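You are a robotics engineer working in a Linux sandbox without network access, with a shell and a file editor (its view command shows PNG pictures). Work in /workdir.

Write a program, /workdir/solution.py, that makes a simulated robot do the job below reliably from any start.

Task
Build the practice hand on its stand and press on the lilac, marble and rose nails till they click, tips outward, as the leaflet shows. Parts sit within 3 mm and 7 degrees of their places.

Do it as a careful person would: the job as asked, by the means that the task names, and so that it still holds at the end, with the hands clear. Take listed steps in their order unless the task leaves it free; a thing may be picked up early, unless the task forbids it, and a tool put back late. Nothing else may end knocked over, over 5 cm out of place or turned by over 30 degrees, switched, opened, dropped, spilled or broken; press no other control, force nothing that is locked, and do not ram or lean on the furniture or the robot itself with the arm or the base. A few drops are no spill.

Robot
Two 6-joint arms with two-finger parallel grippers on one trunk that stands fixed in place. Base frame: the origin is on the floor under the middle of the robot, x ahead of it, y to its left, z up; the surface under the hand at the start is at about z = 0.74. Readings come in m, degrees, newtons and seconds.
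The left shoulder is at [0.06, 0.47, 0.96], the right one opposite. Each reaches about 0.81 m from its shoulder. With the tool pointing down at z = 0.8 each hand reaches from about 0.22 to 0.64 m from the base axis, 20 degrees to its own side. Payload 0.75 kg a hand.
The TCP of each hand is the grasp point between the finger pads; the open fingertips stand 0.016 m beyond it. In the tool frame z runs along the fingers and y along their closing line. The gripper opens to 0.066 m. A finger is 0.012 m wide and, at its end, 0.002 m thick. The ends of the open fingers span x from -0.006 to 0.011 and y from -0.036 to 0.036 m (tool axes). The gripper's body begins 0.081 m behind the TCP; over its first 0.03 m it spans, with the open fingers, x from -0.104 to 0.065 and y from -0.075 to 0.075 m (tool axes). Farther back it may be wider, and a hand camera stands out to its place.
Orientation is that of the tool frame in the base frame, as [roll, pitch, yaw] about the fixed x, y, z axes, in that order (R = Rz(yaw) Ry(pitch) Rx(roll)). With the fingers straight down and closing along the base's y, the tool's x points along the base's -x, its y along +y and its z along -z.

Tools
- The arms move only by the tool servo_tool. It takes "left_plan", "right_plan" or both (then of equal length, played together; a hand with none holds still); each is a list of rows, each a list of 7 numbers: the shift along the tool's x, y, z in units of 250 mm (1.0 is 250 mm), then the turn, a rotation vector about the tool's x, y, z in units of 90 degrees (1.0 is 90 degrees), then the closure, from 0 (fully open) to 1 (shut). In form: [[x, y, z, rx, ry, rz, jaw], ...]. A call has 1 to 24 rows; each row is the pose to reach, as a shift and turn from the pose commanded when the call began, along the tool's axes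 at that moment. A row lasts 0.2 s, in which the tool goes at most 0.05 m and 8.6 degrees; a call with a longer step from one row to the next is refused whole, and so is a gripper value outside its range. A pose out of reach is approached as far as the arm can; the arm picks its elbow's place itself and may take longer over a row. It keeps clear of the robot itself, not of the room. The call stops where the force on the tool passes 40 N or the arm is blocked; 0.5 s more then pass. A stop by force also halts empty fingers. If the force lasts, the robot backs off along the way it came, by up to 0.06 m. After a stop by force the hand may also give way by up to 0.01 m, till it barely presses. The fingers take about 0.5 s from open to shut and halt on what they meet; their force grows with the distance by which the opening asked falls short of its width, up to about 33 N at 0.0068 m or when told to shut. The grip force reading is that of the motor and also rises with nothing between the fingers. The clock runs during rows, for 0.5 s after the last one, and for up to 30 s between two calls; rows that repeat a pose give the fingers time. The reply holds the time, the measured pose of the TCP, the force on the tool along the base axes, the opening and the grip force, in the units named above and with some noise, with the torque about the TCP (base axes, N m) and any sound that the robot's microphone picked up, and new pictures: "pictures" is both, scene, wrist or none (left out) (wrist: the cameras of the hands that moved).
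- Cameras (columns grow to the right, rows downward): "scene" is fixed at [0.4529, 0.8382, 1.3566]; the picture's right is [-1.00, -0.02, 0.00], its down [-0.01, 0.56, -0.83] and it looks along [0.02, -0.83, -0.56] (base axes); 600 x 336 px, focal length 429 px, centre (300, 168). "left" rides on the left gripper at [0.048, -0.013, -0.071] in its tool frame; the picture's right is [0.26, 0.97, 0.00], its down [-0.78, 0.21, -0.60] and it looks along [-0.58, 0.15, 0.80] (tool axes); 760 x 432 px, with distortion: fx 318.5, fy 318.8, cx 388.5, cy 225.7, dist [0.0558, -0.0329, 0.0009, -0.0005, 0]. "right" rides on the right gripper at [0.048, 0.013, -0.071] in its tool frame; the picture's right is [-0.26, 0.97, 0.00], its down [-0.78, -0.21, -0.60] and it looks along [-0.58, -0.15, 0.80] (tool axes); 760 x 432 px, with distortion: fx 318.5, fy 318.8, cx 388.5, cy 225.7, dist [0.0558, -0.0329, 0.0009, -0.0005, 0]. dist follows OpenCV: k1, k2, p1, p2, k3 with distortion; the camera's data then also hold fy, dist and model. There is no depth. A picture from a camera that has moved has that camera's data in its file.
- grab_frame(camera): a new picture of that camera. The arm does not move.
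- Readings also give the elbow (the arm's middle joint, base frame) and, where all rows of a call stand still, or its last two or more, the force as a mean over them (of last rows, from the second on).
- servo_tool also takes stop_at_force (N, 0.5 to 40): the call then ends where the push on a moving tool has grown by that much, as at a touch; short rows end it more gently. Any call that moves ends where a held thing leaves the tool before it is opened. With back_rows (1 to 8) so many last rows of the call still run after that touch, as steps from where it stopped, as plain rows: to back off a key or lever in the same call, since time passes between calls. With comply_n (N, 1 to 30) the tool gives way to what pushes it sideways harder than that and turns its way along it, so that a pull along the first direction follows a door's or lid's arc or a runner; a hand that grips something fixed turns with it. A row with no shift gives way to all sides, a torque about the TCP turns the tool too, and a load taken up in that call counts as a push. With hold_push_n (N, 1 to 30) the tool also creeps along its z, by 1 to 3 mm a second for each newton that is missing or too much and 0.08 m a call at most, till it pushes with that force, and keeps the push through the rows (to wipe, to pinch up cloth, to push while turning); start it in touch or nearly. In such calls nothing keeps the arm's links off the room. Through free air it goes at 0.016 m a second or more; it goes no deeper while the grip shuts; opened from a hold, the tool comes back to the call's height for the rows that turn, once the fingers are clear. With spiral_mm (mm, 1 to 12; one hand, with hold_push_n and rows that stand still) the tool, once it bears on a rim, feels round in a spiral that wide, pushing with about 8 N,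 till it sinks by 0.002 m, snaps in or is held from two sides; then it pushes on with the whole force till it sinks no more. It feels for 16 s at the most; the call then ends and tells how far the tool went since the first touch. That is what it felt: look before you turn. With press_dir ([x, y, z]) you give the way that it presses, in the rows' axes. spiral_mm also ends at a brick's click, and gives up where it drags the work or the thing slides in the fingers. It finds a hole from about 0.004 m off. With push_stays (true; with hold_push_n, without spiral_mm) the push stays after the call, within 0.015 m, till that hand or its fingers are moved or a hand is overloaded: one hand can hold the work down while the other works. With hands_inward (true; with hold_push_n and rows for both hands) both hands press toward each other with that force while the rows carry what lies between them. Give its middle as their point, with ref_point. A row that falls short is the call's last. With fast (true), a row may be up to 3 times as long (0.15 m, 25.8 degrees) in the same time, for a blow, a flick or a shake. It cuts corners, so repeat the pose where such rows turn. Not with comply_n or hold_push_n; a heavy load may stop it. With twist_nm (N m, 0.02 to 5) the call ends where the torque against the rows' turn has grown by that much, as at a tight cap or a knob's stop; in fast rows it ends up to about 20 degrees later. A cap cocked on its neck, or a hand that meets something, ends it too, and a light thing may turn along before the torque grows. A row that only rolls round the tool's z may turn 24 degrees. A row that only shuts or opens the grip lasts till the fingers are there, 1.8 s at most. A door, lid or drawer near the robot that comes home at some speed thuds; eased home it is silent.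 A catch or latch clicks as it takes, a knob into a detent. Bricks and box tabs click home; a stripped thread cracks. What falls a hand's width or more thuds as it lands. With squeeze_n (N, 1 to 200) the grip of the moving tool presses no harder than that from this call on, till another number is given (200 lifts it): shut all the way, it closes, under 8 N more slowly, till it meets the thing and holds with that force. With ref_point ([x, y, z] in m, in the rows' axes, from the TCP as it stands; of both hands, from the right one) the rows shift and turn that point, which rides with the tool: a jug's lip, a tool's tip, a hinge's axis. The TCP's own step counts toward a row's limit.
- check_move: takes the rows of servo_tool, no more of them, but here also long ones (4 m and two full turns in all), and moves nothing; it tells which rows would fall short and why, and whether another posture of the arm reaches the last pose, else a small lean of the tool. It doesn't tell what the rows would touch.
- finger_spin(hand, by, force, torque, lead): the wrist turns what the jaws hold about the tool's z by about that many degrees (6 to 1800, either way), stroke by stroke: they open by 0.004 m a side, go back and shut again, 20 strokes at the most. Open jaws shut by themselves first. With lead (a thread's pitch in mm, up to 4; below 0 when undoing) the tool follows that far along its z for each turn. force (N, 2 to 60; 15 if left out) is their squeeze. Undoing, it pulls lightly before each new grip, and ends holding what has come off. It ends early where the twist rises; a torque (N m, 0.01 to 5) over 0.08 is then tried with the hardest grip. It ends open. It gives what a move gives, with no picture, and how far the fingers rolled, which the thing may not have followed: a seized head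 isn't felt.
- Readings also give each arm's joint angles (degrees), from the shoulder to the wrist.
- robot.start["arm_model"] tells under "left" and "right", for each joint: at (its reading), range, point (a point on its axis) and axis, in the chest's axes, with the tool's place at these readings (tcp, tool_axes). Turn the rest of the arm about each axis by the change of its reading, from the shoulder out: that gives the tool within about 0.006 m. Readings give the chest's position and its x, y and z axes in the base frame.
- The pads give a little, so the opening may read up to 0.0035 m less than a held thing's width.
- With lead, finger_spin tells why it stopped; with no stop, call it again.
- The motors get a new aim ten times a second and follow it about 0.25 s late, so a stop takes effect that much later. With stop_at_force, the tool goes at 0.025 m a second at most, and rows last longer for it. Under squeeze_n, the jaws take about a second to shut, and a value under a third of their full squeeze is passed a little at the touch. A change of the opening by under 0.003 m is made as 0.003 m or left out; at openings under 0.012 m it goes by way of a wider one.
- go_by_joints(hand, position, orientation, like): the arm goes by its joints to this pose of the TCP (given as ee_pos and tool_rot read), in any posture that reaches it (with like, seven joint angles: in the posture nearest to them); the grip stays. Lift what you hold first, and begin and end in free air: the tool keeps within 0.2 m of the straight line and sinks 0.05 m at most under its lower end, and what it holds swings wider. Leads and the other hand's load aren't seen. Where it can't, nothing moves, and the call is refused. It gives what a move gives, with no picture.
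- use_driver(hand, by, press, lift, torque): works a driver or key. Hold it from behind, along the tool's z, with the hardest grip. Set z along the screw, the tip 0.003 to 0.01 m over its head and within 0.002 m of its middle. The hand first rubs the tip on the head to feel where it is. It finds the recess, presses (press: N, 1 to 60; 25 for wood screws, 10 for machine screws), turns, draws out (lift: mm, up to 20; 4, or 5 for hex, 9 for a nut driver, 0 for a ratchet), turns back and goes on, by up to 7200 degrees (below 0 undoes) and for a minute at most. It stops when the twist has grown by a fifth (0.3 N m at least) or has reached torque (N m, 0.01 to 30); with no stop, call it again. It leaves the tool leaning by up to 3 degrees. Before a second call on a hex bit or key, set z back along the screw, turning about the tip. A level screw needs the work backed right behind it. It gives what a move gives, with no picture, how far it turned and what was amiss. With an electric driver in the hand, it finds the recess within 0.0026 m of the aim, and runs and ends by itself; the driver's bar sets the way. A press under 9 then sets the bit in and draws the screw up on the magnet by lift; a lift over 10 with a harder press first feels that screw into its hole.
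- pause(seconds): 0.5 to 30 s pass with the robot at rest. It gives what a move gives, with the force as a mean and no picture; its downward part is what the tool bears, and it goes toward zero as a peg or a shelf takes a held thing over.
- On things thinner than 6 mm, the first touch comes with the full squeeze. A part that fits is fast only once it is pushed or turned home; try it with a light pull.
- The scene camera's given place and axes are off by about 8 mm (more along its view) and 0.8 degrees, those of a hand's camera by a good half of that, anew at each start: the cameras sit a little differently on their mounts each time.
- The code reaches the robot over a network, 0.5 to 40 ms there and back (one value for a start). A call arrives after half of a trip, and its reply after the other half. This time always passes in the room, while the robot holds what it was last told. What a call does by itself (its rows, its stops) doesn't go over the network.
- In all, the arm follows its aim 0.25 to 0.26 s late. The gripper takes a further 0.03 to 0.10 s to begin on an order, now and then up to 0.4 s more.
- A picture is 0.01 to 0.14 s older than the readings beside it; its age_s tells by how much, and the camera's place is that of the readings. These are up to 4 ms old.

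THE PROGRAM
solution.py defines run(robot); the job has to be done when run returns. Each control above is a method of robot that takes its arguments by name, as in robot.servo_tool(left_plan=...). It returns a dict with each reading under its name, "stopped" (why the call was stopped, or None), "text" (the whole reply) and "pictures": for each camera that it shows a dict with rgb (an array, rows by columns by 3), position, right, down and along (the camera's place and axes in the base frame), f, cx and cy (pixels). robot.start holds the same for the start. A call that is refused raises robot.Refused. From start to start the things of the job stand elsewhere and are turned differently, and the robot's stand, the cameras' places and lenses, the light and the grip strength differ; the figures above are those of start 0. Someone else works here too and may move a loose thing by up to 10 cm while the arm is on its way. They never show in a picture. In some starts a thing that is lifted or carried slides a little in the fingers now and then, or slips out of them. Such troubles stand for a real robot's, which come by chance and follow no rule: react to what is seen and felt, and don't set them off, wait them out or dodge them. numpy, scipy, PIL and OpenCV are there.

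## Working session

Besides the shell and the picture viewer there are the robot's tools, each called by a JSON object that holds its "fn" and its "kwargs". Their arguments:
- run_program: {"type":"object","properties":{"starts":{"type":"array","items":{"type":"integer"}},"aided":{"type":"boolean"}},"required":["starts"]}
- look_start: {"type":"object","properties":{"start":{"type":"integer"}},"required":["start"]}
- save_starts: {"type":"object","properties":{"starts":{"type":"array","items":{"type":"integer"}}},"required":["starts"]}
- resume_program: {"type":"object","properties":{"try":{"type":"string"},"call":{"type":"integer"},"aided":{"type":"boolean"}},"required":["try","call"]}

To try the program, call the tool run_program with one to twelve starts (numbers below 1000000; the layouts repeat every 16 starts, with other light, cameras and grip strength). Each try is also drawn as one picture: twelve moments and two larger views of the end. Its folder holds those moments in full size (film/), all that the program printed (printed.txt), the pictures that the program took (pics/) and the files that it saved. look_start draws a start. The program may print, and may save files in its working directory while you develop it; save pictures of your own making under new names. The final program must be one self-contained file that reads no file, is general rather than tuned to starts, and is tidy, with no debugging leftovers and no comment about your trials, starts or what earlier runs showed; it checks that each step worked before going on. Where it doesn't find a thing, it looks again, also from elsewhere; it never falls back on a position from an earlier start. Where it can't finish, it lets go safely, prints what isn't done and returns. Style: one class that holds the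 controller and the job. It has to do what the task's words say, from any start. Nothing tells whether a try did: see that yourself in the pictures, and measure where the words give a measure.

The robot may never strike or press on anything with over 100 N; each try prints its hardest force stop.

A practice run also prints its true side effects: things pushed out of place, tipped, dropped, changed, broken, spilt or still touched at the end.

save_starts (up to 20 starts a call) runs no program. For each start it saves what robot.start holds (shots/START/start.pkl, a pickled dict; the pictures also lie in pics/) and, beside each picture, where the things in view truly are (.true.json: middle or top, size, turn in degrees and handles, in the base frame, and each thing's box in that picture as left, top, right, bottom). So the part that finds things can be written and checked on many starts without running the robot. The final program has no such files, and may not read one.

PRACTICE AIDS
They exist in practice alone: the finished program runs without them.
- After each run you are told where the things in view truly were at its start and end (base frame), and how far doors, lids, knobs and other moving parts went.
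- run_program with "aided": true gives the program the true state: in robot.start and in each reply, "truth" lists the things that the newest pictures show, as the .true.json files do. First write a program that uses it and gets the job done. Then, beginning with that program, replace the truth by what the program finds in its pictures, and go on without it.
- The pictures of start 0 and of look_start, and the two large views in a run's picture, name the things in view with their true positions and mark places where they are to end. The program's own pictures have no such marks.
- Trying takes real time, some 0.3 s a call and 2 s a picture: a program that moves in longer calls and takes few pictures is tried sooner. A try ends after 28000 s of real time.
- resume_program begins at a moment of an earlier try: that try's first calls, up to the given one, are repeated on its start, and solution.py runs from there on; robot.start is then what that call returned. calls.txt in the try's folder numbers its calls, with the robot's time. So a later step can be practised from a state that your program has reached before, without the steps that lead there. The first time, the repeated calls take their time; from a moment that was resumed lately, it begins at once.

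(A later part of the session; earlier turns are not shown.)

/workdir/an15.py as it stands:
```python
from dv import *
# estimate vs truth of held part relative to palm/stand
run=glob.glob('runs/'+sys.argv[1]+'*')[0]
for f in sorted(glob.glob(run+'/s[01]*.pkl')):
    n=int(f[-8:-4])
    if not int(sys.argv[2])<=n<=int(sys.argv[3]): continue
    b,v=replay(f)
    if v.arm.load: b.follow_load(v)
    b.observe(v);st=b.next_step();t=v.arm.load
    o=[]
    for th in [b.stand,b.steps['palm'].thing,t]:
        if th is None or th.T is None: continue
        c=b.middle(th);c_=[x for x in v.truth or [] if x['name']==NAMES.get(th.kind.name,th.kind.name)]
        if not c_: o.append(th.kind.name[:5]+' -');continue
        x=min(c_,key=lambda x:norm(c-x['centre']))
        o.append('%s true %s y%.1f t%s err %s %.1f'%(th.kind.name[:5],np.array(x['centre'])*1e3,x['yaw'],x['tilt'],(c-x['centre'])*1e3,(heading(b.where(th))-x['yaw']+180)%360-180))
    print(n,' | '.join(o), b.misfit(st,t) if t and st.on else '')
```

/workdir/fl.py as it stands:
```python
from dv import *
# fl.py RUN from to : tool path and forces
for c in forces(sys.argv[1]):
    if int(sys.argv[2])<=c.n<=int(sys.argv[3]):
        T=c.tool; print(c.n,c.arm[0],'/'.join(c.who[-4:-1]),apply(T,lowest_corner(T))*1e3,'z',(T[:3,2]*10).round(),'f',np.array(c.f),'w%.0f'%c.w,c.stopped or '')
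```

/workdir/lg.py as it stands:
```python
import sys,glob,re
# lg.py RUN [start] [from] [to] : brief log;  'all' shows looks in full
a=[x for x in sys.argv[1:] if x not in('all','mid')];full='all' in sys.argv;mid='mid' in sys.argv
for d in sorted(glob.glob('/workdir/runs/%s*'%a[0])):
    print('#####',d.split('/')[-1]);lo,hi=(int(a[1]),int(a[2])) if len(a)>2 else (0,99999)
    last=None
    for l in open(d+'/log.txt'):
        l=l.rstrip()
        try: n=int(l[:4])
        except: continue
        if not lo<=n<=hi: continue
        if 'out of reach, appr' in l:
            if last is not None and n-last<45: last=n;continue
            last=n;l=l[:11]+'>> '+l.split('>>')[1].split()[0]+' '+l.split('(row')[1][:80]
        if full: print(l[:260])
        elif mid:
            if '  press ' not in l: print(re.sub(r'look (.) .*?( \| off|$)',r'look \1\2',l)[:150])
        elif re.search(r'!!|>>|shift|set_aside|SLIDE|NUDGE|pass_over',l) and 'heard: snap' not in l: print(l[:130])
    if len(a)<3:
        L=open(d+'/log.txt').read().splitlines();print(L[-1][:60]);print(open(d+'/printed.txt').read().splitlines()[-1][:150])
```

```bash
cd /workdir && python3 lg.py 095_start197 398 630 mid | cut -c1-130 | grep -v "look [lr]$"; python3 an15.py 095_start197 560 608 | cut -c1-230
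```

```text
##### 095_start197
 398 1210s   look r | off [ 0.2 -1.4  0.2 -1.2 -0.1  2.3]
 398 1210s == DONE index finger [ 0.2 -0.9  0.2 -0.3  0.1  2.4]
 398 1210s == ring finger failures 0
 407 1238s identify short finger
 411 1248s   is short finger True
 411 1248s identify thumb
 413 1252s   is thumb True
 482 1450s identify medium finger
 486 1460s   is medium finger True
 486 1468s grasp medium finger left cost 11 lean 3 at [433.6   7.9 758.3]
 506 1496s   width 15.6 [ 0.  -0.3  0.5  0.1  0.   0. ]
 506 1496s present
 510 1511s   look l | off [ -1.  -24.   20.1   0.2  -0.2   0.1]
 512 1516s   look l | off [  1.5 -21.9   4.4   0.3   0.1  -0. ]
 521 1537s   aligned  | off [ -0.3 -19.1   0.5   0.7  -0.6  -0.8]
 522 1540s   aligned  | off [  0.3 -15.7   0.1  -0.1  -0.   -0. ]
 524 1547s   look l | off [ 1.3 -9.9 -0.  -0.3  0.5  0.1]
 526 1556s   look l | off [-0.5  0.5 -0.3 -0.7 -0.   0.2]
 526 1556s let_go
 531 1568s   look l | off [-0.6  1.3 -0.7 -0.7  0.2  0.2]
 531 1568s == DONE ring finger [-0.4  1.3 -0.  -0.   0.1  0.1]
 531 1568s == little finger failures 0
 531 1570s grasp short finger right cost 9 lean 0 at [ 467.  -208.8  753.9] relay
 543 1591s   width 13.6 [-0.  -0.1 -0.5 -0.1  0.  -0. ]
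 543 1591s put_down [336.7  -2.8 743.9]
 547 1604s let_go
 553 1616s identify short finger
 557 1629s   is short finger True
 557 1633s grasp short finger left cost 0 lean 7 at [352.8 -29.8 748. ]
 570 1653s   width 13.6 [-0.  -0.3 -1.1 -0.1  0.   0. ]
 570 1653s present
 574 1668s   look l | off [ -2.9 -26.7  13.2  -0.7   1.   -0.3]
 576 1675s   look l | off [  1.8 -20.4   3.8  -0.2   0.1  -0. ]
 578 1679s   aligned  | off [ -0.1 -20.4   0.4  -0.5   0.   -0.3]
 581 1684s   aligned  | off [  0.1 -15.9   0.6  -0.7  -1.1  -0. ]
 583 1691s   look l | off [-0.9 -9.2  1.5 -0.1  0.1  0.2]
 585 1702s   look l | off [ 1.   1.4 -0.3 -1.3 -0.1  0.1]
 585 1702s let_go
 590 1712s   look l | off [ 3.5 11.5 -3.5 -8.3  1.6 -1.5]
 590 1712s review
 592 1716s   look l | off [  1.5  10.4  -4.9 -11.    1.5   2. ]
 592 1716s   !! in install the little finger does not sit in its place
 592 1716s recover
 592 1716s review
 594 1720s   look l | off [  0.9  10.1  -5.2 -11.5   1.2   3. ]
 594 1720s review
 596 1725s   look l | off [  7.1   7.9  -9.3 -17.5  -0.2  -5.6]
 596 1725s review
 598 1732s   look l | off [  1.4   5.7 -13.8 -24.1   1.5   2.1]
 598 1732s == palm failures 0
 600 1742s grasp palm left cost 10 lean 28 at [543.   99.3 760.4]
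 603 1756s   !! in grasp the palm is not where it was
 603 1756s recover
 603 1756s review
 606 1769s review
 608 1776s == palm failures 1
 608 1776s grasp palm left cost 13 lean 37 at [544.9 100.1 760.2]
 611 1787s   !! in grasp the palm is not where it was
 611 1787s recover
 611 1787s review
 614 1800s review
 616 1806s == palm failures 2
 616 1807s grasp palm left cost 14 lean 29 at [544.7 100.  759.5]
 619 1819s   !! in grasp the palm is not where it was
 619 1819s recover
 619 1819s review
 624 1838s review
 626 1842s == palm failures 3
 626 1843s grasp palm left cost 15 lean 37 at [544.3  99.9 758.7]
 628 1849s   !! in grasp the palm is not where it was
 628 1849s recover
 629 1852s review
561 stand true [518.  83. 759.] y-80.0 t0 err [ 2.8  1.7 -0.1] -0.5 | palm true [561.  55. 777.] y-103.0 t21 err [-13.5  38.5  -2. ] 23.5 
563 stand true [518.  83. 759.] y-80.0 t0 err [ 2.8  1.7 -0.1] -0.5 | palm true [561.  55. 777.] y-103.0 t21 err [-13.5  38.5  -2. ] 23.5 
572 stand true [518.  83. 759.] y-80.0 t0 err [ 2.8  1.7 -0.1] -0.5 | palm true [561.  55. 777.] y-103.0 t21 err [-13.5  38.5  -2. ] 23.5 | short true [341. -16. 765.] y-150.0 t0 err [1.6 2.1 0.4] 0.3 [171.9 -99.7  -8.8   0.6   0.
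574 stand true [518.  83. 759.] y-80.0 t0 err [ 2.6  1.4 -0.1] -0.3 | palm true [561.  55. 777.] y-103.0 t21 err [-13.7  38.3  -2. ] 23.7 | short true [435. 129. 788.] y-101.0 t0 err [1.2 1.4 0.5] 0.4 [ -2.9 -26.7  13.2  -0.7   1.
576 stand true [518.  83. 759.] y-80.0 t0 err [ 2.6  1.4 -0.1] -0.3 | palm true [561.  55. 777.] y-103.0 t21 err [-13.7  38.3  -2.1] 23.7 | short true [441. 123. 779.] y-100.0 t1 err [ 0.5  1.6 -0.1] -0.4 [  1.8 -20.4   3.8  -0.2 
583 stand true [518.  83. 759.] y-80.0 t0 err [ 2.5  1.5 -0.1] -0.4 | palm true [561.  55. 777.] y-103.0 t21 err [-13.8  38.3  -2.1] 23.6 | short true [452. 124. 776.] y-100.0 t2 err [1.  1.4 0.6] -0.2 [-0.9 -9.2  1.5 -0.1  0.1  0
585 stand true [518.  83. 759.] y-80.0 t0 err [ 2.4  1.5 -0.1] -0.4 | palm true [561.  55. 777.] y-103.0 t21 err [-13.9  38.3  -2.1] 23.6 | short true [462. 120. 775.] y-100.0 t2 err [1.  1.6 0.2] -0.3 [ 1.   1.4 -0.3 -1.3 -0.1  0
590 stand true [518.  83. 759.] y-80.0 t0 err [ 2.7  1.5 -0.1] -0.3 | palm true [561.  55. 777.] y-103.0 t21 err [-13.7  38.4  -2.1] 23.7 
592 stand true [518.  83. 759.] y-80.0 t0 err [ 2.8  3.  -0.1] 0.1 | palm true [561.  55. 777.] y-103.0 t21 err [-13.3  40.4  -1.8] 24.5 
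594 stand true [518.  83. 759.] y-80.0 t0 err [ 2.7  3.4 -0.1] 0.4 | palm true [561.  55. 777.] y-103.0 t21 err [-13.4  40.9  -1.8] 24.7 
596 stand true [518.  83. 759.] y-80.0 t0 err [ 2.1  1.9 -0.1] -0.2 | palm true [561.  55. 777.] y-103.0 t21 err [-14.5  39.1  -2.5] 23.7 
598 stand true [518.  83. 759.] y-80.0 t0 err [ 2.6  1.2 -0.2] -0.3 | palm true [561.  55. 777.] y-103.0 t21 err [-14.4  39.   -3.3] 24.1 
600 stand true [518.  83. 759.] y-80.0 t0 err [ 2.6  1.7 -0.2] -0.3 
603 stand true [518.  83. 759.] y-80.0 t0 err [ 2.4  1.7 -0.2] -0.3 
606 stand true [518.  83. 759.] y-80.0 t0 err [ 1.6  2.  -0.2] -0.2 
608 stand true [518.  83. 759.] y-80.0 t0 err [ 2.5  1.9 -0.2] -0.2 
```

```bash
cd /workdir && cat src/e_see.py
```

```text
    # ------------------------------------------------------------ knowing where things are
    # One Kalman filter holds the errors of both arms and cameras and the pose of each thing in its parent's frame.

    def forget_play(self, arm, kept):
        """The local part of an arm's error changes as the arm moves."""
        slots = arm.slots[15:21]
        arm.errors[15:21] *= kept
        self.doubt[slots] *= kept
        self.doubt[:, slots] *= kept
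        self.doubt[slots, slots] += (1 - kept ** 2) * WOBBLE ** 2

    def trace(self, item):
        """Pose of an arm's tool or of a thing, and how the filter's state twists it."""
        A = np.zeros((6, len(self.doubt)))
        if item is None:
            return np.eye(4), A
        if item is self.left or item is self.right:
            A[:, item.slots] = self.error_basis(*self.chain(item, item.q))
            return self.tool(item), A
        if item.T is None:
            raise Setback(f'the {item.kind.name} is lost from sight')
        T, A = self.trace(item.parent)
        A = adjoint(inv(item.T)) @ A
        A[:, item.slots] += np.eye(6)
        return T @ item.T, A

    def where(self, thing):
        return self.trace(thing)[0]

    def middle(self, thing):
        return apply(self.where(thing), thing.kind.body.centre)

    def trace_camera(self, arm):
        T, A = self.trace(arm)
        mount = arm.mount @ from_twist(arm.errors[21:])
        A = adjoint(inv(mount)) @ A
        A[:, arm.slots[21:]] += np.eye(6)
        return T @ mount, A

    def correct(self, A, H, pull, noise):
        """Takes in evidence (information H, pull) about the twists A @ state, which also have their own noise."""
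        gain = self.doubt @ A.T @ inv(np.eye(len(H)) + H @ (A @ self.doubt @ A.T + noise))
        step = gain @ pull
        self.doubt -= gain @ H @ A @ self.doubt
        self.doubt = (self.doubt + self.doubt.T) / 2
        for arm in self.arms:
            arm.errors += step[arm.slots]
        for thing in self.known():
            thing.T = thing.T @ from_twist(step[thing.slots])

    def family(self, parent):
        """All things that move with a thing or an arm, or with None all those on the table."""
        children = [thing for thing in self.things if thing.T is not None and thing.parent is parent]
        return [member for child in children for member in (child, *self.family(child))]

    def known(self):
        return self.family(None) + self.family(self.left) + self.family(self.right)

    def lose(self, thing):
        thing.last = self.where(thing)
        thing.T = thing.parent = None

    def lost_at(self, kind):
        """The poses at which the lost things of a kind were last."""
        return [thing.last for thing in self.things if thing.kind is kind and thing.T is None and thing.last is not None]

    def loosen(self, thing, deviations, frame=None):
        """Allows for the thing having been moved, about its middle or about a frame given in its own."""
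        about = adjoint(pose(thing.kind.body.centre) if frame is None else frame)
        self.doubt[np.ix_(thing.slots, thing.slots)] += about * deviations ** 2 @ about.T

    def declare(self, thing, T, deviations, parent=None, frame=None):
        """Starts afresh on where a thing is."""
        thing.T, thing.parent = T, parent
        self.doubt[thing.slots] = self.doubt[:, thing.slots] = 0
        self.loosen(thing, deviations, frame)

    def hand_over(self, thing, parent):
        """From now on the thing moves with this parent."""
        (T, A), (base, B) = self.trace(thing), self.trace(parent)
        thing.T, thing.parent = inv(base) @ T, parent
        change = np.eye(len(self.doubt))
        change[thing.slots] = A - adjoint(inv(thing.T)) @ B
        self.doubt = change @ self.doubt @ change.T

    def rest(self, thing):
        """If a thing seems to lie flat on the table, a board, the stand or a post, takes that as exact."""
        T, A = self.trace(thing)
        A = (np.kron(np.eye(2), T[:3, :3]) @ A)[2:5]
        noise = np.diag([0.25 * MM, 0.5 * DEG, 0.5 * DEG]) ** 2
        doubt = A @ self.doubt @ A.T + noise
        tilt = np.cross(T[:3, 2], (0, 0, 1))[:2]
        heights = list(thing.kind.lies)
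        if self.stand.T is not None and self.room(pose((*self.middle(thing)[:2], TABLE))[None, :3, 3], [(STAND.body, self.stand.T)]) < 10:
            heights.append(heights[1] + 10)
        gaps = [np.r_[TABLE + height * MM - T[2, 3], tilt] for height in heights]
        odds = np.array([gap @ solve(doubt, gap) for gap in gaps])
        if T[2, 2] > 0.9 and odds.min() < 25 and np.sum(odds < max(odds.min() + 6, odds.min() ** 2 / 3)) == 1:
            self.correct(A, inv(noise), solve(noise, gaps[odds.argmin()]), 0)

    # ------------------------------------------------------------ seeing

    def snap(self, arm):
        reply = self.send(arm, [arm.aim], pictures='wrist')
        return self.view_of(arm, reply['pictures'].get(arm.name) or self.robot.grab_frame(camera=arm.name)['pictures'][arm.name])

    def view_of(self, arm, picture):
        arm.tint = arm.tint or camera_tint(picture['rgb'])
        view = develop(picture, arm.tint)
        view.arm, view.q, view.width = arm, arm.q, arm.width
        return view

    def jaws_in(self, camera, shapes, arms):
        return [(shapes[side], inv(camera) @ self.tool(arm) @ shift(y=side * arm.width / 2))
                for arm in arms for side in (1, -1)]

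    def scene(self, camera, things):
        """The jaws and these things in a camera's frame."""
        return self.jaws_in(camera, JAW_COVERS, self.arms) + [(thing.kind.body, inv(camera) @ self.where(thing)) for thing in things]

    def calibrate_camera(self, view):
        """Finds how the camera sits on its hand from the outline of the jaws."""
        arm = view.arm
        camera, camera_A = self.trace_camera(arm)
        tool, tool_A = self.trace(arm)
        jaws = self.jaws_in(camera, JAWS, [arm])
        A = np.vstack([adjoint(inv(T)) @ (adjoint(inv(camera) @ tool) @ tool_A - camera_A) for _, T in jaws])
        noise = np.diag(np.tile(spread(0.05, 0.05), 2) ** 2)
        fit = align(view, jaws, [], A @ self.doubt @ A.T + noise)
        if fit.hits.min() > 0.5:
            self.correct(A, fit.H, fit.pull, noise)

    def match(self, view, things, widely=False):
        """Fits things to a picture, from where they are believed to be."""
        camera, camera_A = self.trace_camera(view.arm)
        traced = [self.trace(thing) for thing in things]
        bodies = [(thing.kind.body, inv(camera) @ T) for thing, (T, _) in zip(things, traced)]
        A = np.vstack([own - adjoint(inv(T)) @ camera_A for (_, own), (_, T) in zip(traced, bodies)])
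        noise = np.diag(np.tile(MODEL_SPREAD, len(things)) ** 2)
        others = [thing for thing in self.known() if not any(thing is one for one in things)]
        fit = align(view, bodies, self.scene(camera, others), A @ self.doubt @ A.T + noise, widely)
        fit.evidence, fit.widely = (A, fit.H, fit.pull, noise), widely
        return fit

    def observe(self, view):
        """Refines all that is known by a picture; notes for each thing whether it was there (None: not in view)."""
        camera = self.trace_camera(view.arm)[0]
        scene = self.scene(camera, self.known())
        in_view = []
        for thing, (body, T) in zip(self.known(), scene[4:]):
            thing.seen = None
            if len(outline(view, body, T, scene).J) >= 15:
                in_view.append(thing)
        things = in_view
        while things:
            fit = self.match(view, things)
            if fit.score < 0.7:
                wide = self.match(view, things, True)
                fit = wide if wide.score > fit.score + 0.05 else fit
            for thing, hit, rim in zip(things, fit.hits, fit.rims):
                thing.hit, thing.shown, thing.seen = hit, rim.shown, bool(hit > 0.4)
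                thing.trust = max(thing.trust, hit * (rim.shown > 0.8))
            if all(thing.seen for thing in things):
                self.correct(*fit.evidence)
                break
            things = [thing for thing in things if thing.seen]
        for thing in in_view:
            if thing.hit < 0.55 and thing.shown > 0.25 and not any(arm.load is thing for arm in self.arms):
                self.follow_nudge(view, thing)
        for thing in in_view:
            if thing.T is not None and thing.parent is None and thing is not self.stand and not self.family(thing):
                if not thing.seen and thing.shown > 0.6 or self.is_double(thing):
                    self.lose(thing)

    def follow_nudge(self, view, thing):
        """Tries whether a thing that fits its picture badly has been pushed a little."""
        before = self.doubt.copy()
        self.loosen(thing, spread((2.5, 2.5, 0.3), (0.3, 0.3, 3)))
        fit = self.match(view, [thing], True)
        if fit.hits[0] > max(thing.hit + 0.12, 0.55):
            self.correct(*fit.evidence)
            thing.hit, thing.seen = fit.hits[0], True
        else:
            self.doubt = before

    def is_double(self, thing):
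        """Whether a thing is believed to lie where a like thing, which fits better, is."""
        middles = apply(self.where(thing), thing.kind.body.middles)
        return any(other is not thing and other.kind.group == thing.kind.group and other.seen and other.hit >= thing.hit
                   and distance_to(other.kind.body, apply(inv(self.where(other)), middles)) < -MM for other in self.known())

    def look(self, arm):
        view = self.snap(arm)
        if arm.load:
            self.follow_load(view)
        self.observe(view)
        self.discover(view)
        return view

    def try_pose(self, view, thing, kind, T, deviations, parent=None, frame=None):
        """How well a picture bears out that a thing is of this kind and at about this pose; changes nothing."""
        kept = thing.kind, thing.T, thing.parent, self.doubt.copy()
        thing.kind = kind
        self.declare(thing, T, deviations, parent, frame)
        fit = max((self.match(view, [thing, *self.family(thing)], widely) for widely in {False, kind is STAND}), key=SCORE)
        rim = fit.rims[0]
        score = np.mean([hit for hit, own in zip(fit.hits, fit.rims) if len(own.J) > 15]) if len(rim.J) > 15 else 0
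        if kind is STAND and score and len(fit.rims) == 1:
            marks = rim.tone == GREY
            found = nearest_edge(*find_edges(view, rim, 4), np.zeros(len(marks)), 2.0)[1][marks]
            score = min(score, 0.2 + found.sum() / max(len(found), 20))
        middle = apply(self.where(thing) @ from_twist(fit.twists[0]), kind.body.centre)
        thing.kind, thing.T, thing.parent, self.doubt = kept
        return Bag(score=score, shown=rim.shown, T=T, fitted=T @ from_twist(fit.twists[0]), kind=kind, middle=middle,
                   view=view, widely=fit.widely)

    def try_variants(self, view, thing, kind):
        """Tries a loose thing as one of this kind, as it is believed to lie and in the poses that look much alike."""
        T = thing.T @ pose(thing.kind.body.centre - kind.body.centre)
        return [self.try_pose(view, thing, kind, T @ variant, kind.doubt / 2) for variant in (np.eye(4), *kind.variants)]

    def try_instead(self, view, thing, hit, poses, play, frame=None):
        """Takes the best of some other poses for a thing if a picture clearly prefers it."""
        best = max((self.try_pose(view, thing, thing.kind, T, play, thing.parent, frame) for T in poses), key=SCORE)
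        if best.score > max(hit + 0.08, 0.58):
            self.declare(thing, best.fitted, play / 2, thing.parent, frame)
            thing.hit, thing.seen = best.score, True

    def follow_load(self, view):
        """Allows for a held thing having slid or swung between the pads."""
        thing = view.arm.load
        pads, play = inv(thing.T) @ TIP, spread((3, 0.4, 3), (1, 6, 1))
        self.loosen(thing, play / (6 if thing.kind.group == 'nail' else 3), pads)
        hit = self.match(view, [thing]).hits[0]
        if hit < max(thing.hit - 0.06, 0.45):
            slides = [shift(x=x) @ TIP @ spin('y', swing) @ inv(TIP) for x, swing in product((0, 7, -7), (0, 15, -15))]
            self.try_instead(view, thing, hit, [slide @ thing.T for slide in slides], play, pads)

    def look_at_seat(self, arm, step):
        """Looks at a part that has been let go on its seat, where a nail may have swung round."""
        view, thing = self.look(arm), step.thing
        if step.kind.group == 'nail' and thing.seen is not None and thing.hit < 0.62:
            turns = [thing.T @ spin('z', yaw) for yaw in range(-80, 81, 20)]
            self.try_instead(view, thing, thing.hit, turns, spread((3, 3, 1), (3, 3, 8)))

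    def guesses(self, view, kind, most):
        """Poses at which a picture might show a missing thing; the far-fetched ones come with a score that they must beat."""
        camera = self.trace_camera(view.arm)[0]
        scene = self.scene(camera, [thing for thing in self.known() if thing is not self.stand])
        found = [(T, 0.6) for T in self.lost_at(kind)]
        for glaring in {False, kind is PALM and view.glare.mean() > 0.01}:
            found += [(T, 0.55 * glaring) for T in candidates(view, camera, scene, kind, most, self.leaflet, glaring)]
        return found

    def discover(self, view):
        """Looks in a picture for things that have not been found; like things compete for each place."""
        for group in GROUPS:
            members = [thing for thing in self.things if thing.kind.group == group]
            spare = next((thing for thing in members if thing.T is None), None)
            if spare is None or self.leaflet is None and spare is not self.stand:
                continue
            trials, eye = [], self.trace_camera(view.arm)[0][:3, 3]
            for kind in kinds_like(spare.kind):
                for T, least in self.guesses(view, kind, len(members) + 1):
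                    variants = [np.eye(4)] + (kind.variants if group != 'finger' else [])
                    *others, best = sorted((self.try_pose(view, spare, kind, T @ variant, kind.doubt) for variant in variants), key=SCORE)
                    if best.score > (others[-1].score + 0.1 if kind is STAND else least):
                        trials.append(best)
            taken = [self.middle(thing) for thing in self.known() if thing.kind.group == group]
            for trial in sorted(trials, key=SCORE, reverse=True):
                sight = (trial.middle - eye) / norm(trial.middle - eye)
                if trial.score > 0.5 and all(norm(np.cross(sight, other - trial.middle)) > 0.014 for other in taken):
                    taken.append(trial.middle)
                    if trial.shown > (0.4 if len(members) == 1 else self.share_to_show(trial)):
                        self.adopt(trial)

    def share_to_show(self, trial):
        """How much of its outline has to show to tell a thing from like ones: less if it is lost, least where it was last."""
        away = [norm(apply(T, trial.kind.body.centre) - trial.middle) for T in self.lost_at(trial.kind)]
        if trial.score < 0.6 or not away:
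            return 0.9
        return 0.4 if min(away) < 0.008 else 0.65 if trial.kind.group == 'nail' else 0.9

    def trust_in(self, thing):
        """How sure it is that a thing is what it is taken for: 1 once identified, else how well it has fitted a picture."""
        return -1 if thing.T is None else thing.trust

    def adopt(self, trial):
        """Gives a place to a lost thing of the kind seen there, or to one that has fitted its own place worse."""
        loose = [thing for thing in self.things if thing.kind is trial.kind and thing.parent is None]
        thing = min(loose, key=self.trust_in, default=None)
        if thing and self.trust_in(thing) < trial.score - 0.06:
            self.declare(thing, trial.T, thing.kind.doubt)
            self.correct(*self.match(trial.view, [thing, *self.family(thing)], trial.widely).evidence)
            thing.seen, thing.hit, thing.trust, thing.shown = True, trial.score, trial.score, trial.shown
            if thing is self.stand and self.leaflet is None:
                self.leaflet = thing.T[:2, 3] + (0.12, 0.03)

    def map_table(self, views):
        """Finds the table's front edge and the boards on it."""
        grid = 0.003
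        xs, ys = np.arange(0.14, 0.66, grid), np.arange(-0.42, 0.48, grid)
        floor = np.stack(np.broadcast_arrays(xs[:, None], ys, TABLE + 0.002), -1)
        votes = 0
        for view in views:
            mount = view.arm.mount @ from_twist(view.arm.errors[21:])
            camera = self.true_chain(view.arm, view.q)[0] @ mount
            jaws = [(JAW_COVERS[side], inv(mount) @ shift(y=side * view.width / 2)) for side in (1, -1)]
            votes = votes + floor_votes(view, camera, jaws + [(body, inv(camera) @ T) for body, T in self.obstacles()], floor)
        ends = votes[0].sum(1) * (xs < 0.42)
        self.table_edge = xs[ends >= 0.6 * ends.max()].max()
        patches = cv2.morphologyEx(np.uint8((votes[1] > 0) & (xs[:, None] > self.table_edge)), cv2.MORPH_OPEN, np.ones((3, 3)))
        for contour in cv2.findContours(patches, cv2.RETR_EXTERNAL, cv2.CHAIN_APPROX_SIMPLE)[0]:
            corners = (cv2.boxPoints(cv2.minAreaRect(contour))[:, ::-1] * grid + (xs[0], ys[0])) / MM
            if cv2.contourArea(contour) * grid ** 2 > 0.005:
                self.fixtures.append((shape((prism(corners, TABLE / MM, TABLE / MM + 6), BOARD)), np.eye(4)))
```

```bash
cd /workdir && python3 an15.py 095_start197 398 560 | awk -F'|' '{print substr($1,1,5) $2}' | cut -c1-70 | awk '{k=$4$5$6$7$8} k!=p{print} {p=k}'; python3 lg.py 095_start197 398 490 all | cut -c1-150 | head -50
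```

```text
398 s palm true [545.  92. 776.] y-79.0 t0 err [ 2.3  1.  -1.3] -0.5 
508 s palm true [545.  92. 778.] y-80.0 t2 err [ 2.   1.8 -3. ] 0.9 
510 s palm true [561.  55. 777.] y-103.0 t21 err [-14.   38.2  -2. ] 2
##### 095_start197
 398 1210s   look r stan:0.72/0.4 crad:0.61/0.5 palm:0.76/0.5 long:0.80/0.3 medi:0.82/0.5  | off [ 0.2 -1.4  0.2 -1.2 -0.1  2.3]
 398 1210s == DONE index finger [ 0.2 -0.9  0.2 -0.3  0.1  2.4]
 398 1210s == ring finger failures 0
 402 1221s   look l stan:0.80/0.7 crad:0.60/0.5 palm:0.79/0.9 long:0.85/0.7 medi:0.75/0.8 shor:0.81/1.1
 404 1230s   look l stan:0.81/0.2 crad:0.80/0.5 palm:0.84/0.7 long:0.82/0.8 medi:0.74/0.8 shor:0.76/1.1 thum:0.74/1.1
 407 1238s   look l stan:0.77/0.7 crad:0.74/0.7 palm:0.81/0.2 long:0.80/0.8 medi:0.83/0.8 marb:0.79/0.4
 407 1238s identify short finger
 411 1247s   look r shor:0.86/1.1 thum:0.77/0.7
 411 1248s   is short finger True
 411 1248s identify thumb
 413 1252s   look r palm:0.74/0.1 shor:0.87/0.7 thum:0.79/1.1
 413 1252s   is thumb True
 416 1265s   look l stan:0.80/0.6 crad:0.72/0.8 palm:0.78/0.8 long:0.81/0.8 medi:0.78/0.8 shor:0.83/1.0
 418 1271s   look l stan:0.81/0.8 crad:0.68/0.8 palm:0.80/0.9 long:0.78/0.7 medi:0.73/0.7 thum:0.85/0.3 marb:0.87/0.6 marb:0.87/1.0 lila:0.87/0.8 rose
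 420 1279s   look l stan:0.83/0.7 crad:0.70/0.5 palm:0.81/0.8 long:0.86/0.2 medi:0.85/0.5 thum:0.81/1.1
 424 1293s   look r crad:0.72/0.4 long:0.82/0.6 medi:0.80/0.2 shor:0.85/1.1 thum:0.80/1.1
 427 1302s   look l stan:0.81/0.3 crad:0.79/0.5 palm:0.86/0.5 long:0.87/0.5 medi:0.75/0.4
 430 1311s   look r shor:0.83/1.1 thum:0.84/1.1 marb:0.87/1.0 marb:0.86/1.0 lila:0.86/1.0 lila:0.88/1.0 rose:0.88/1.0
 433 1319s   look l crad:0.86/0.5 palm:0.83/0.4
 436 1327s   look r palm:0.76/0.2 shor:0.85/0.2 thum:0.81/1.0
 439 1335s   look l stan:0.85/0.3 palm:0.84/0.7 long:0.27/0.1 medi:0.61/0.1
 442 1342s   look r shor:0.87/1.0
 444 1346s   look r shor:0.82/1.0 thum:0.79/1.1 marb:0.73/0.7 marb:0.86/1.0 lila:0.71/0.5 lila:0.86/1.0
 446 1350s   look r shor:0.68/0.4 thum:0.57/0.3
 449 1357s   look l stan:0.88/0.1 crad:0.73/0.4
 451 1360s   look l
 453 1365s   look l palm:0.86/0.2
 456 1371s   look r shor:0.85/0.7
 458 1375s   look r marb:0.77/0.7 lila:0.74/0.5 rose:0.81/1.0
 460 1379s   look r thum:0.72/0.7
 463 1388s   look l stan:0.77/0.6 crad:0.82/0.7 palm:0.82/0.8 long:0.81/0.8 medi:0.67/0.8 shor:0.81/1.0 thum:0.69/1.1
 465 1393s   look l stan:0.87/0.5 crad:0.85/0.6 palm:0.85/0.7 long:0.82/0.6 shor:0.77/1.1 thum:0.79/1.1 marb:0.86/1.0 marb:0.86/1.0 lila:0.87/1.0 lila
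 467 1401s   look l stan:0.74/0.4 crad:0.40/0.3 palm:0.86/0.9 long:0.83/0.8 medi:0.64/0.5 thum:0.76/1.1 marb:0.77/1.0
 470 1412s   look r stan:0.76/0.4 crad:0.66/0.7 palm:0.84/0.9 long:0.78/0.7 medi:0.66/0.7 shor:0.86/0.9 thum:0.79/1.1 marb:0.77/0.8 lila:0.78/1.0 rose
 473 1420s   look l stan:0.79/0.7 crad:0.62/0.7 palm:0.85/0.8 long:0.78/0.9 medi:0.76/0.8
 476 1428s   look r crad:0.64/0.5 palm:0.68/0.2 long:0.86/0.7 medi:0.79/0.7 shor:0.82/1.1 thum:0.79/0.7 marb:0.86/1.0 marb:0.86/1.0 lila:0.85/1.0 rose
 479 1437s   look l stan:0.85/0.4 crad:0.84/0.7 palm:0.76/0.2 long:0.82/0.7 medi:0.78/0.7
 482 1446s   look r stan:0.55/0.3 palm:0.86/0.2 long:0.81/0.2 medi:0.77/0.9 thum:0.81/1.1
 482 1450s identify medium finger
 484 1455s   look r stan:0.72/0.5 crad:0.65/0.4 palm:0.76/0.3 medi:0.79/0.6 medi:0.81/0.8 shor:0.84/0.4 thum:0.71/0.8 marb:0.87/1.0 lila:0.88/1.0 rose
 486 1459s   look r stan:0.83/0.3 crad:0.67/0.7 palm:0.82/0.9 long:0.83/0.7 medi:0.77/0.7 medi:0.79/0.9 thum:0.79/0.7
 486 1460s   is medium finger True
 486 1468s grasp medium finger left cost 11 lean 3 at [433.6   7.9 758.3]
 490 1480s   look l stan:0.80/0.2 crad:0.70/0.7 palm:0.80/0.9 long:0.84/0.7 medi:0.84/0.7 medi:0.85/0.9
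```

```bash
cd /workdir && for s in 185 193 194 195 196 189 191; do python3 lg.py 095_start$s | cut -c1-120; done; python3 an13.py 095 | head -8; for d in runs/095*; do awk '/== check/{c++} c&&/== .* failures/{printf "%s ", $4}' $d/log.txt; echo -n "| "; done
```

```text
##### 095_start185
  30  130s shift [-45.  20.   0.]
  92  230s shift [0. 0. 0.]
 166  457s   !! in grasp the medium finger is not where it was
 675 1696s    >> stopped in row 4 (left hand): the force on the tool passed its limit at 40 N (the readings are from aft
 675 1696s   !! in press the left hand was stopped
 685 1719s   !! in grasp the lilac nail is not where it was
 696 1747s   !! in grasp the lilac nail is not where it was
 839 2060s     thumb nail [ 0.4 -0.5  0.5  0.4  0.8  0.6]
The hand is built and all five nails have clicked.
##### 095_start193
  29  120s shift [-30.  20.   0.]
  86  211s shift [0. 0. 0.]
 456 1143s    >> stopped in row 3 (right hand): the force on the tool passed its limit at 46 N (the readings are from af
 456 1143s   !! in press the right hand was stopped
 840 1993s     thumb nail [ 0.7 -0.7  0.6  0.1  0.2 -0.7]
The hand is built and all five nails have clicked.
##### 095_start194
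  29  136s shift [-45.  20.   0.]
  90  231s shift [0. 0. 0.]
 128  324s   !! in grasp the long finger is not where it was
 151  372s pass_over
 404 1048s   !! in align the right hand does not get to its place
 411 1067s set_aside
 425 1095s   !! in present the thumb cannot be fitted as it lies in the jaws
 882 2114s     thumb nail [ 0.5 -0.5  0.3 -0.9  0.1  0.7]
The hand is built and all five nails have clicked.
##### 095_start195
  29  136s shift [0. 0. 0.]
  76  213s shift [0. 0. 0.]
 393 1083s   !! in align the right hand does not get to its place
 400 1106s set_aside
 413 1143s   !! in present the thumb cannot be fitted as it lies in the jaws
 942 2306s     thumb nail [ 0.  -0.2  0.4 -0.   0.4  0.6]
The hand is built and all five nails have clicked.
##### 095_start196
  29  140s shift [-30.   0.   0.]
 115  282s   !! in slide_in the cradle bar did not go in
 119  296s shift [0. 0. 0.]
 178  414s   !! in slide_in the cradle bar did not go in
 182  429s shift [0. 0. 0.]
 224  535s   !! in slide_in the cradle bar did not go in
 225  537s set_aside
 238  567s shift [0. 0. 0.]
 281  666s shift [0. 0. 0.]
 339  789s   !! in install the palm does not sit in its place
 341  798s shift [0. 0. 0.]
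 412  999s   !! in grasp the medium finger is not where it was
1175 2700s     thumb nail [ 0.2  0.4  0.5  0.4  2.  -1.5]
The hand is built and all five nails have clicked.
##### 095_start189
  30  121s shift [-30.  35.   0.]
  96  234s shift [0. 0. 0.]
 170  469s   !! in grasp the medium finger is not where it was
 345  950s   !! in install the little finger does not sit in its place
 822 1968s     thumb nail [ 1.  -0.8  0.  -0.8 -0.1  2.5]
The hand is built and all five nails have clicked.
##### 095_start191
  29  152s shift [0. 0. 0.]
  76  247s shift [0. 0. 0.]
  86  263s    >> stopped in row 6 (left hand): the held thing left the tool; the commanded pose is now the measured one
  86  263s   !! in present the palm slipped out
  93  286s shift [0. 0. 0.]
 201  615s   !! in install the middle finger does not sit in its place
 853 2152s     thumb nail [ 0.3 -1.   0.2  0.1  0.   2.6]
The hand is built and all five nails have clicked.
('index nail', 'right') 11 finger -0.4 sd 0.8 palm -0.0 tool y: touch 0.8 click 0.7 relax 0.9
('little nail', 'left') 12 finger 0.0 sd 0.6 palm -0.1 tool y: touch 0.3 click 0.6 relax 0.7
('middle nail', 'right') 12 finger -0.2 sd 0.4 palm -0.0 tool y: touch 0.5 click 0.1 relax 0.2
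('ring nail', 'left') 8 finger 0.2 sd 0.4 palm 0.1 tool y: touch 0.1 click -0.1 relax 0.1
('ring nail', 'right') 3 finger -0.7 sd 0.5 palm 0.3 tool y: touch 0.2 click -0.4 relax -0.1
('thumb nail', 'right') 11 finger -0.1 sd 0.8 palm 0.0 tool y: touch 0.4 click 0.4 relax 0.7
corr 0.1961057059929973 -0.17864602879989983 0.16940557814109597
194 index  r -1.8 -0.0 0.0,0.0(-0) 0.7,-3.1(1) 0.6,-3.2(2) 0.6,-4.1(7) 1.0,-4.6(14) 0.3,-6.2(19) 0.6,-4.8(4) -0.0,15.3(-1)
| little | | | | | | | | middle index | middle thumb little | | 
```

```bash
cd /workdir && python3 fl.py 095_start193 448 458 | cut -c1-130;  python3 fl.py 095_start185 666 678 | cut -c1-130; python3 lg.py 095_start185 675 720 mid | cut -c1-100 | grep -v "look [lr]$"
```

```text
448 r install/press_on/move [345.5  60.8 783.5] z [ 5.  1. -8.] f [ 1.7  3.  -0.3] w0 
449 r install/press_on/bear_down [343.1  60.8 782.2] z [ 5.  1. -9.] f [1.4 4.8 1.1] w0 
450 r install/press_on/bear_down [343.8  60.6 780.3] z [ 5.  1. -9.] f [0.4 0.4 3.6] w0 
451 r install/press_on/bear_down [343.9  61.1 779.7] z [ 5.  1. -9.] f [1.4 5.8 8.2] w0 
452 r install/press_on/bear_down [344.1  61.1 779.3] z [ 5.  1. -9.] f [-2.4 -5.3 14.8] w0 
453 r install/press_on/bear_down [344.2  61.1 779.2] z [ 5.  1. -9.] f [ 0.8  7.  24.4] w0 
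454 r install/press_on/bear_down [344.3  61.1 779. ] z [ 5.  1. -9.] f [-0.6 -3.8 28.7] w0 
455 r install/press_on/bear_down [344.4  60.8 778.9] z [ 5.  1. -9.] f [-0.9 -5.8 33.9] w0 
456 r install/press_on/bear_down [346.4  61.4 782. ] z [ 5.  1. -9.] f [-1.3 -2.5 -0.5] w0 stopped in row 3 (right hand): the forc
457 r build/attempt/recover [346.   62.2 784.4] z [ 5.  1. -9.] f [-1.1 -4.9 -3.1] w0 
458 r recover/rise/move [347.4  65.1 824.7] z [ 5.  1. -9.] f [2.2 7.7 0.6] w0 
666 l install/press_on/settle [367.4  75.9 785.3] z [ 5. -1. -9.] f [ 0.   2.6 -0.3] w0 
667 l install/press_on/move [366.8  76.  782.9] z [ 5. -1. -9.] f [0.8 1.5 0.4] w0 
668 l install/press_on/bear_down [367.1  76.2 783.5] z [ 5. -1. -9.] f [ 0.1 -1.1  0.4] w0 
669 l install/press_on/bear_down [367.   76.4 782.4] z [ 5. -1. -9.] f [-0.6 -0.5  4.8] w0 
670 l install/press_on/bear_down [367.3  75.5 781.8] z [ 5. -1. -9.] f [-0.4  2.3 14.6] w0 
671 l install/press_on/bear_down [366.   76.  780.8] z [ 5. -1. -9.] f [ 0.6  2.  14.9] w0 
672 l install/press_on/bear_down [365.9  76.  780.6] z [ 5. -1. -9.] f [-0.5  3.2 25.6] w0 
673 l install/press_on/bear_down [365.8  75.7 780.5] z [ 5. -1. -9.] f [-2.2  2.7 32.3] w0 
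674 l install/press_on/bear_down [365.9  75.  780.5] z [ 5. -1. -9.] f [-4.4  7.4 35.2] w0 
675 l install/press_on/bear_down [367.7  73.2 783. ] z [ 5. -1. -9.] f [ 0.3 -0.7 -0.6] w0 stopped in row 4 (left hand): the force
676 l build/attempt/recover [366.3  73.7 782.4] z [ 5. -1. -9.] f [ 0.9 -1.7 -3.6] w0 
677 l recover/rise/move [365.9  71.6 819.8] z [ 5. -1. -8.] f [-0.3  2.7 -1.6] w0 
678 r build/attempt/recover [456.5  27.6 834.5] z [ 1.  5. -9.] f [ 0.2  0.  -4.1] w0 
##### 095_start185
 675 1696s    >> stopped in row 4 (left hand): the force on the tool passed its limit at 40 N (the r
 675 1696s   !! in press the left hand was stopped
 675 1696s recover
 678 1703s review
 683 1713s   look l | off [ 0.8 -2.7  1.5  0.3 -0.5 -1.8]
 683 1713s == little nail failures 1
 683 1714s grasp lilac nail left cost 2 lean 24 at [362.4  74.8 778.4]
 685 1719s   !! in grasp the lilac nail is not where it was
 685 1719s recover
 685 1719s review
 687 1724s == little nail failures 2
 694 1741s grasp lilac nail left cost 3 lean 30 at [362.9  74.6 778.3]
 696 1747s   !! in grasp the lilac nail is not where it was
 696 1747s recover
 696 1747s review
 698 1755s == little nail failures 3
 705 1772s grasp lilac nail left cost 4 lean 14 at [363.   74.5 778.2]
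 717 1787s   width 13.6 [-0.  -0.3  0.3 -0.3 -0.  -0. ]
 717 1787s present
 719 1791s   look l | off [ 1.6 -2.6 16.9 -1.2  2.2 -2.6]
```

```bash
cd /workdir && python3 lg.py 095_start194 372 450 mid | cut -c1-100 | grep -v "look [lr]$"; python3 fl.py 095_start194 386 405 | cut -c1-130; python3 lg.py 095_start195 362 420 mid | cut -c1-100 | grep -v "look [lr]$"; python3 fl.py 095_start195 376 394 | cut -c1-130
```

```text
##### 095_start194
 377  967s   width 16.2 [-0.   0.1  0.2  1.  -0.1 -0. ]
 377  967s present
 381  982s   look r | off [ -0.8 -24.3  20.2   0.8  -0.7   0.7]
 383  988s   look r | off [  1.7 -20.9   2.6  -0.    0.1  -0.2]
 384  992s   aligned  | off [  0.2 -19.6  -0.8   1.8   0.3   0. ]
 386  998s   aligned  | off [ -0.2 -15.9  -0.5  -0.2   0.1  -0.1]
 388 1004s   look r | off [ -0.6 -16.9   2.   10.7  -0.1  -2.1]
 390 1016s   look r | off [  0.6 -17.3   4.6   5.3   0.4   0.6]
 400 1035s   aligned  | off [  0.  -21.   -2.4   4.6   0.3   0.6]
 404 1048s   !! in align the right hand does not get to its place
 404 1048s recover
 405 1050s review
 409 1064s == thumb failures 1
 409 1064s present
 411 1067s set_aside
 411 1069s put_down [ 355.2 -238.4  749.4]
 417 1082s let_go
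 425 1095s   !! in present the thumb cannot be fitted as it lies in the jaws
 425 1095s recover
 425 1095s review
 428 1104s == thumb failures 2
 428 1111s identify thumb
 428 1111s   is thumb True
 428 1114s grasp thumb right cost 5 lean 32 at [ 355.5 -271.7  749.4]
 441 1135s   width 18.3 [-0.   0.5 -0.1 -0.2 -0.1  0. ]
 441 1135s present
 446 1149s   look r | off [  0.3 -25.   20.9   0.8   0.4   0.6]
 448 1157s   look r | off [ -1.5 -20.2   4.4   0.5   0.6   0.4]
 449 1161s   aligned  | off [  0.1 -20.1  -0.9   1.9  -0.1   0.4]
386 r enter/align/settle [477.8  12.1 768.8] z [ 3.  4. -9.] f [-2.7 -3.2  0. ] w16 
387 r slide_in/enter/move [481.4  15.9 767.2] z [ 3.  4. -9.] f [-1.5 -2.   0.5] w16 
388 r enter/watch/look [481.3  15.9 767.2] z [ 3.  4. -9.] f [-0.8 -2.6  1. ] w16 
389 r slide_in/enter/move [482.   13.7 773.4] z [ 2.  3. -9.] f [ 3.6  4.6 -1.5] w16 
390 r enter/watch/look [482.   13.7 773.4] z [ 2.  3. -9.] f [ 3.4  4.2 -1.4] w16 
391 r enter/align/settle [481.7  12.9 770. ] z [ 2.  3. -9.] f [-6.4 -7.5 -1.2] w16 
392 r enter/align/settle [479.3  10.4 768.9] z [ 2.  3. -9.] f [-2.8 -4.  -1. ] w16 
393 r enter/align/settle [479.2  10.3 769.3] z [ 2.  3. -9.] f [-4.3 -5.8 -1.4] w16 
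394 r enter/align/settle [479.7  11.  768.5] z [ 2.  3. -9.] f [ 6.7  9.5 -0.1] w16 
395 r enter/align/settle [479.5  11.  768.4] z [ 2.  3. -9.] f [ 2.8  3.4 -1.1] w16 
396 r enter/align/settle [479.4  11.1 768.6] z [ 2.  3. -9.] f [-1.5 -2.4 -1.9] w16 
397 r enter/align/settle [479.4  11.2 768.9] z [ 2.  3. -9.] f [-2.9 -2.4 -0.8] w16 
398 r enter/align/settle [479.6  11.3 769.2] z [ 2.  3. -9.] f [ 0.   0.3 -1.3] w16 
399 r enter/align/settle [479.   10.7 770.5] z [ 2.  3. -9.] f [-0.9 -1.5 -2. ] w16 
400 r enter/align/settle [479.2  11.  766.8] z [ 2.  3. -9.] f [-1.1 -1.8 -1.4] w16 
401 r slide_in/enter/move [481.3  13.9 769.4] z [  2.   2. -10.] f [-10.8 -13.5  -2.7] w16 
402 r enter/align/settle [484.   16.3 770. ] z [  2.   2. -10.] f [-15.4 -18.   -1.4] w16 
403 r enter/align/settle [486.   18.  772.6] z [  2.   2. -10.] f [-0.7 -1.   1.1] w16 
404 r enter/align/settle [484.8  17.9 776.8] z [  2.   2. -10.] f [-14.6 -18.8  -0.1] w16 
405 r recover/rise/move [485.6  19.8 806.8] z [  2.   2. -10.] f [1.4 0.4 0.2] w16 
##### 095_start195
 362 1017s   look r | off [  1.9 -21.2  -0.1   0.3   0.3   0.3]
 372 1032s   aligned  | off [  1.4 -20.5   1.5   0.2  -1.8  -1.7]
 375 1040s   aligned  | off [  0.3 -13.4  -0.7   0.8  -0.2   0.2]
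 377 1047s   look r | off [  1.1 -16.1   3.2  13.7  -0.2  -1. ]
 379 1058s   look r | off [  0.8 -16.9   5.8   5.1   0.1   0.2]
 389 1075s   aligned  | off [ -1.1 -21.7  -1.6   4.   -1.4  -0.4]
 393 1083s   !! in align the right hand does not get to its place
 393 1083s recover
 394 1086s review
 398 1100s == thumb failures 1
 398 1100s present
 400 1106s set_aside
 400 1111s put_down [ 402.4 -252.1  758.4]
 405 1128s let_go
 413 1143s   !! in present the thumb cannot be fitted as it lies in the jaws
 413 1143s recover
 413 1143s review
 416 1150s == thumb failures 2
 416 1153s identify thumb
 416 1153s   is thumb True
 416 1157s grasp thumb right cost 3 lean 25 at [ 366.6 -250.4  756.1]
376 r slide_in/enter/move [459.2 -10.4 767.5] z [ 2.  3. -9.] f [-7.5 -8.4 -1.9] w16 
377 r enter/watch/look [459.3 -10.4 767.6] z [ 2.  3. -9.] f [-7.8 -8.7 -0.7] w16 
378 r slide_in/enter/move [458.4 -13.  776.2] z [  1.   1. -10.] f [5.1 3.9 0.7] w16 
379 r enter/watch/look [458.4 -13.1 776.1] z [  1.   1. -10.] f [ 4.5  1.3 -0.3] w16 
380 r enter/align/settle [456.9 -12.8 774.4] z [  1.   2. -10.] f [ 3.3  2.3 -0.1] w16 
381 r enter/align/settle [456.4 -12.8 773.8] z [  1.   2. -10.] f [-7.5 -9.2 -0.4] w16 
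382 r enter/align/settle [454.4 -15.  765.3] z [  1.   1. -10.] f [-2.  -2.4 -0.6] w16 
383 r enter/align/settle [454.5 -13.5 768.7] z [  1.   2. -10.] f [ 6.4  6.6 -0.1] w16 
384 r enter/align/settle [455.6 -14.6 768.7] z [  1.   1. -10.] f [-6.1 -6.8 -0.7] w16 
385 r enter/align/settle [455.6 -14.5 769. ] z [  1.   1. -10.] f [ 1.4  1.  -0.4] w16 
386 r enter/align/settle [455.5 -14.4 769. ] z [  1.   1. -10.] f [ 1.   1.2 -0.8] w16 
387 r enter/align/settle [456.  -13.1 772.4] z [  1.   1. -10.] f [-6.8 -8.   0.4] w16 
388 r enter/align/settle [453.9 -14.6 769.8] z [  2.   1. -10.] f [0.9 0.5 0.4] w16 
389 r enter/align/settle [453.5 -15.6 769.2] z [  1.   1. -10.] f [ 3.4  5.5 -0.5] w16 
390 r slide_in/enter/move [461.7  -7.8 774.8] z [  1.   1. -10.] f [-9.  -9.5 -0.3] w16 
391 r enter/align/settle [459.6 -10.2 770.8] z [  1.   1. -10.] f [6.7 7.8 0.2] w16 
392 r enter/align/settle [460.4  -9.7 778.7] z [  1.   1. -10.] f [ 5.9  7.6 -0.4] w16 
393 r enter/align/settle [459.2 -11.2 769.1] z [  1.   1. -10.] f [7.8 7.1 3.4] w16 
394 r recover/rise/move [459.4 -11.3 799. ] z [  1.   1. -10.] f [ 5.7  6.7 -0.1] w16 
```

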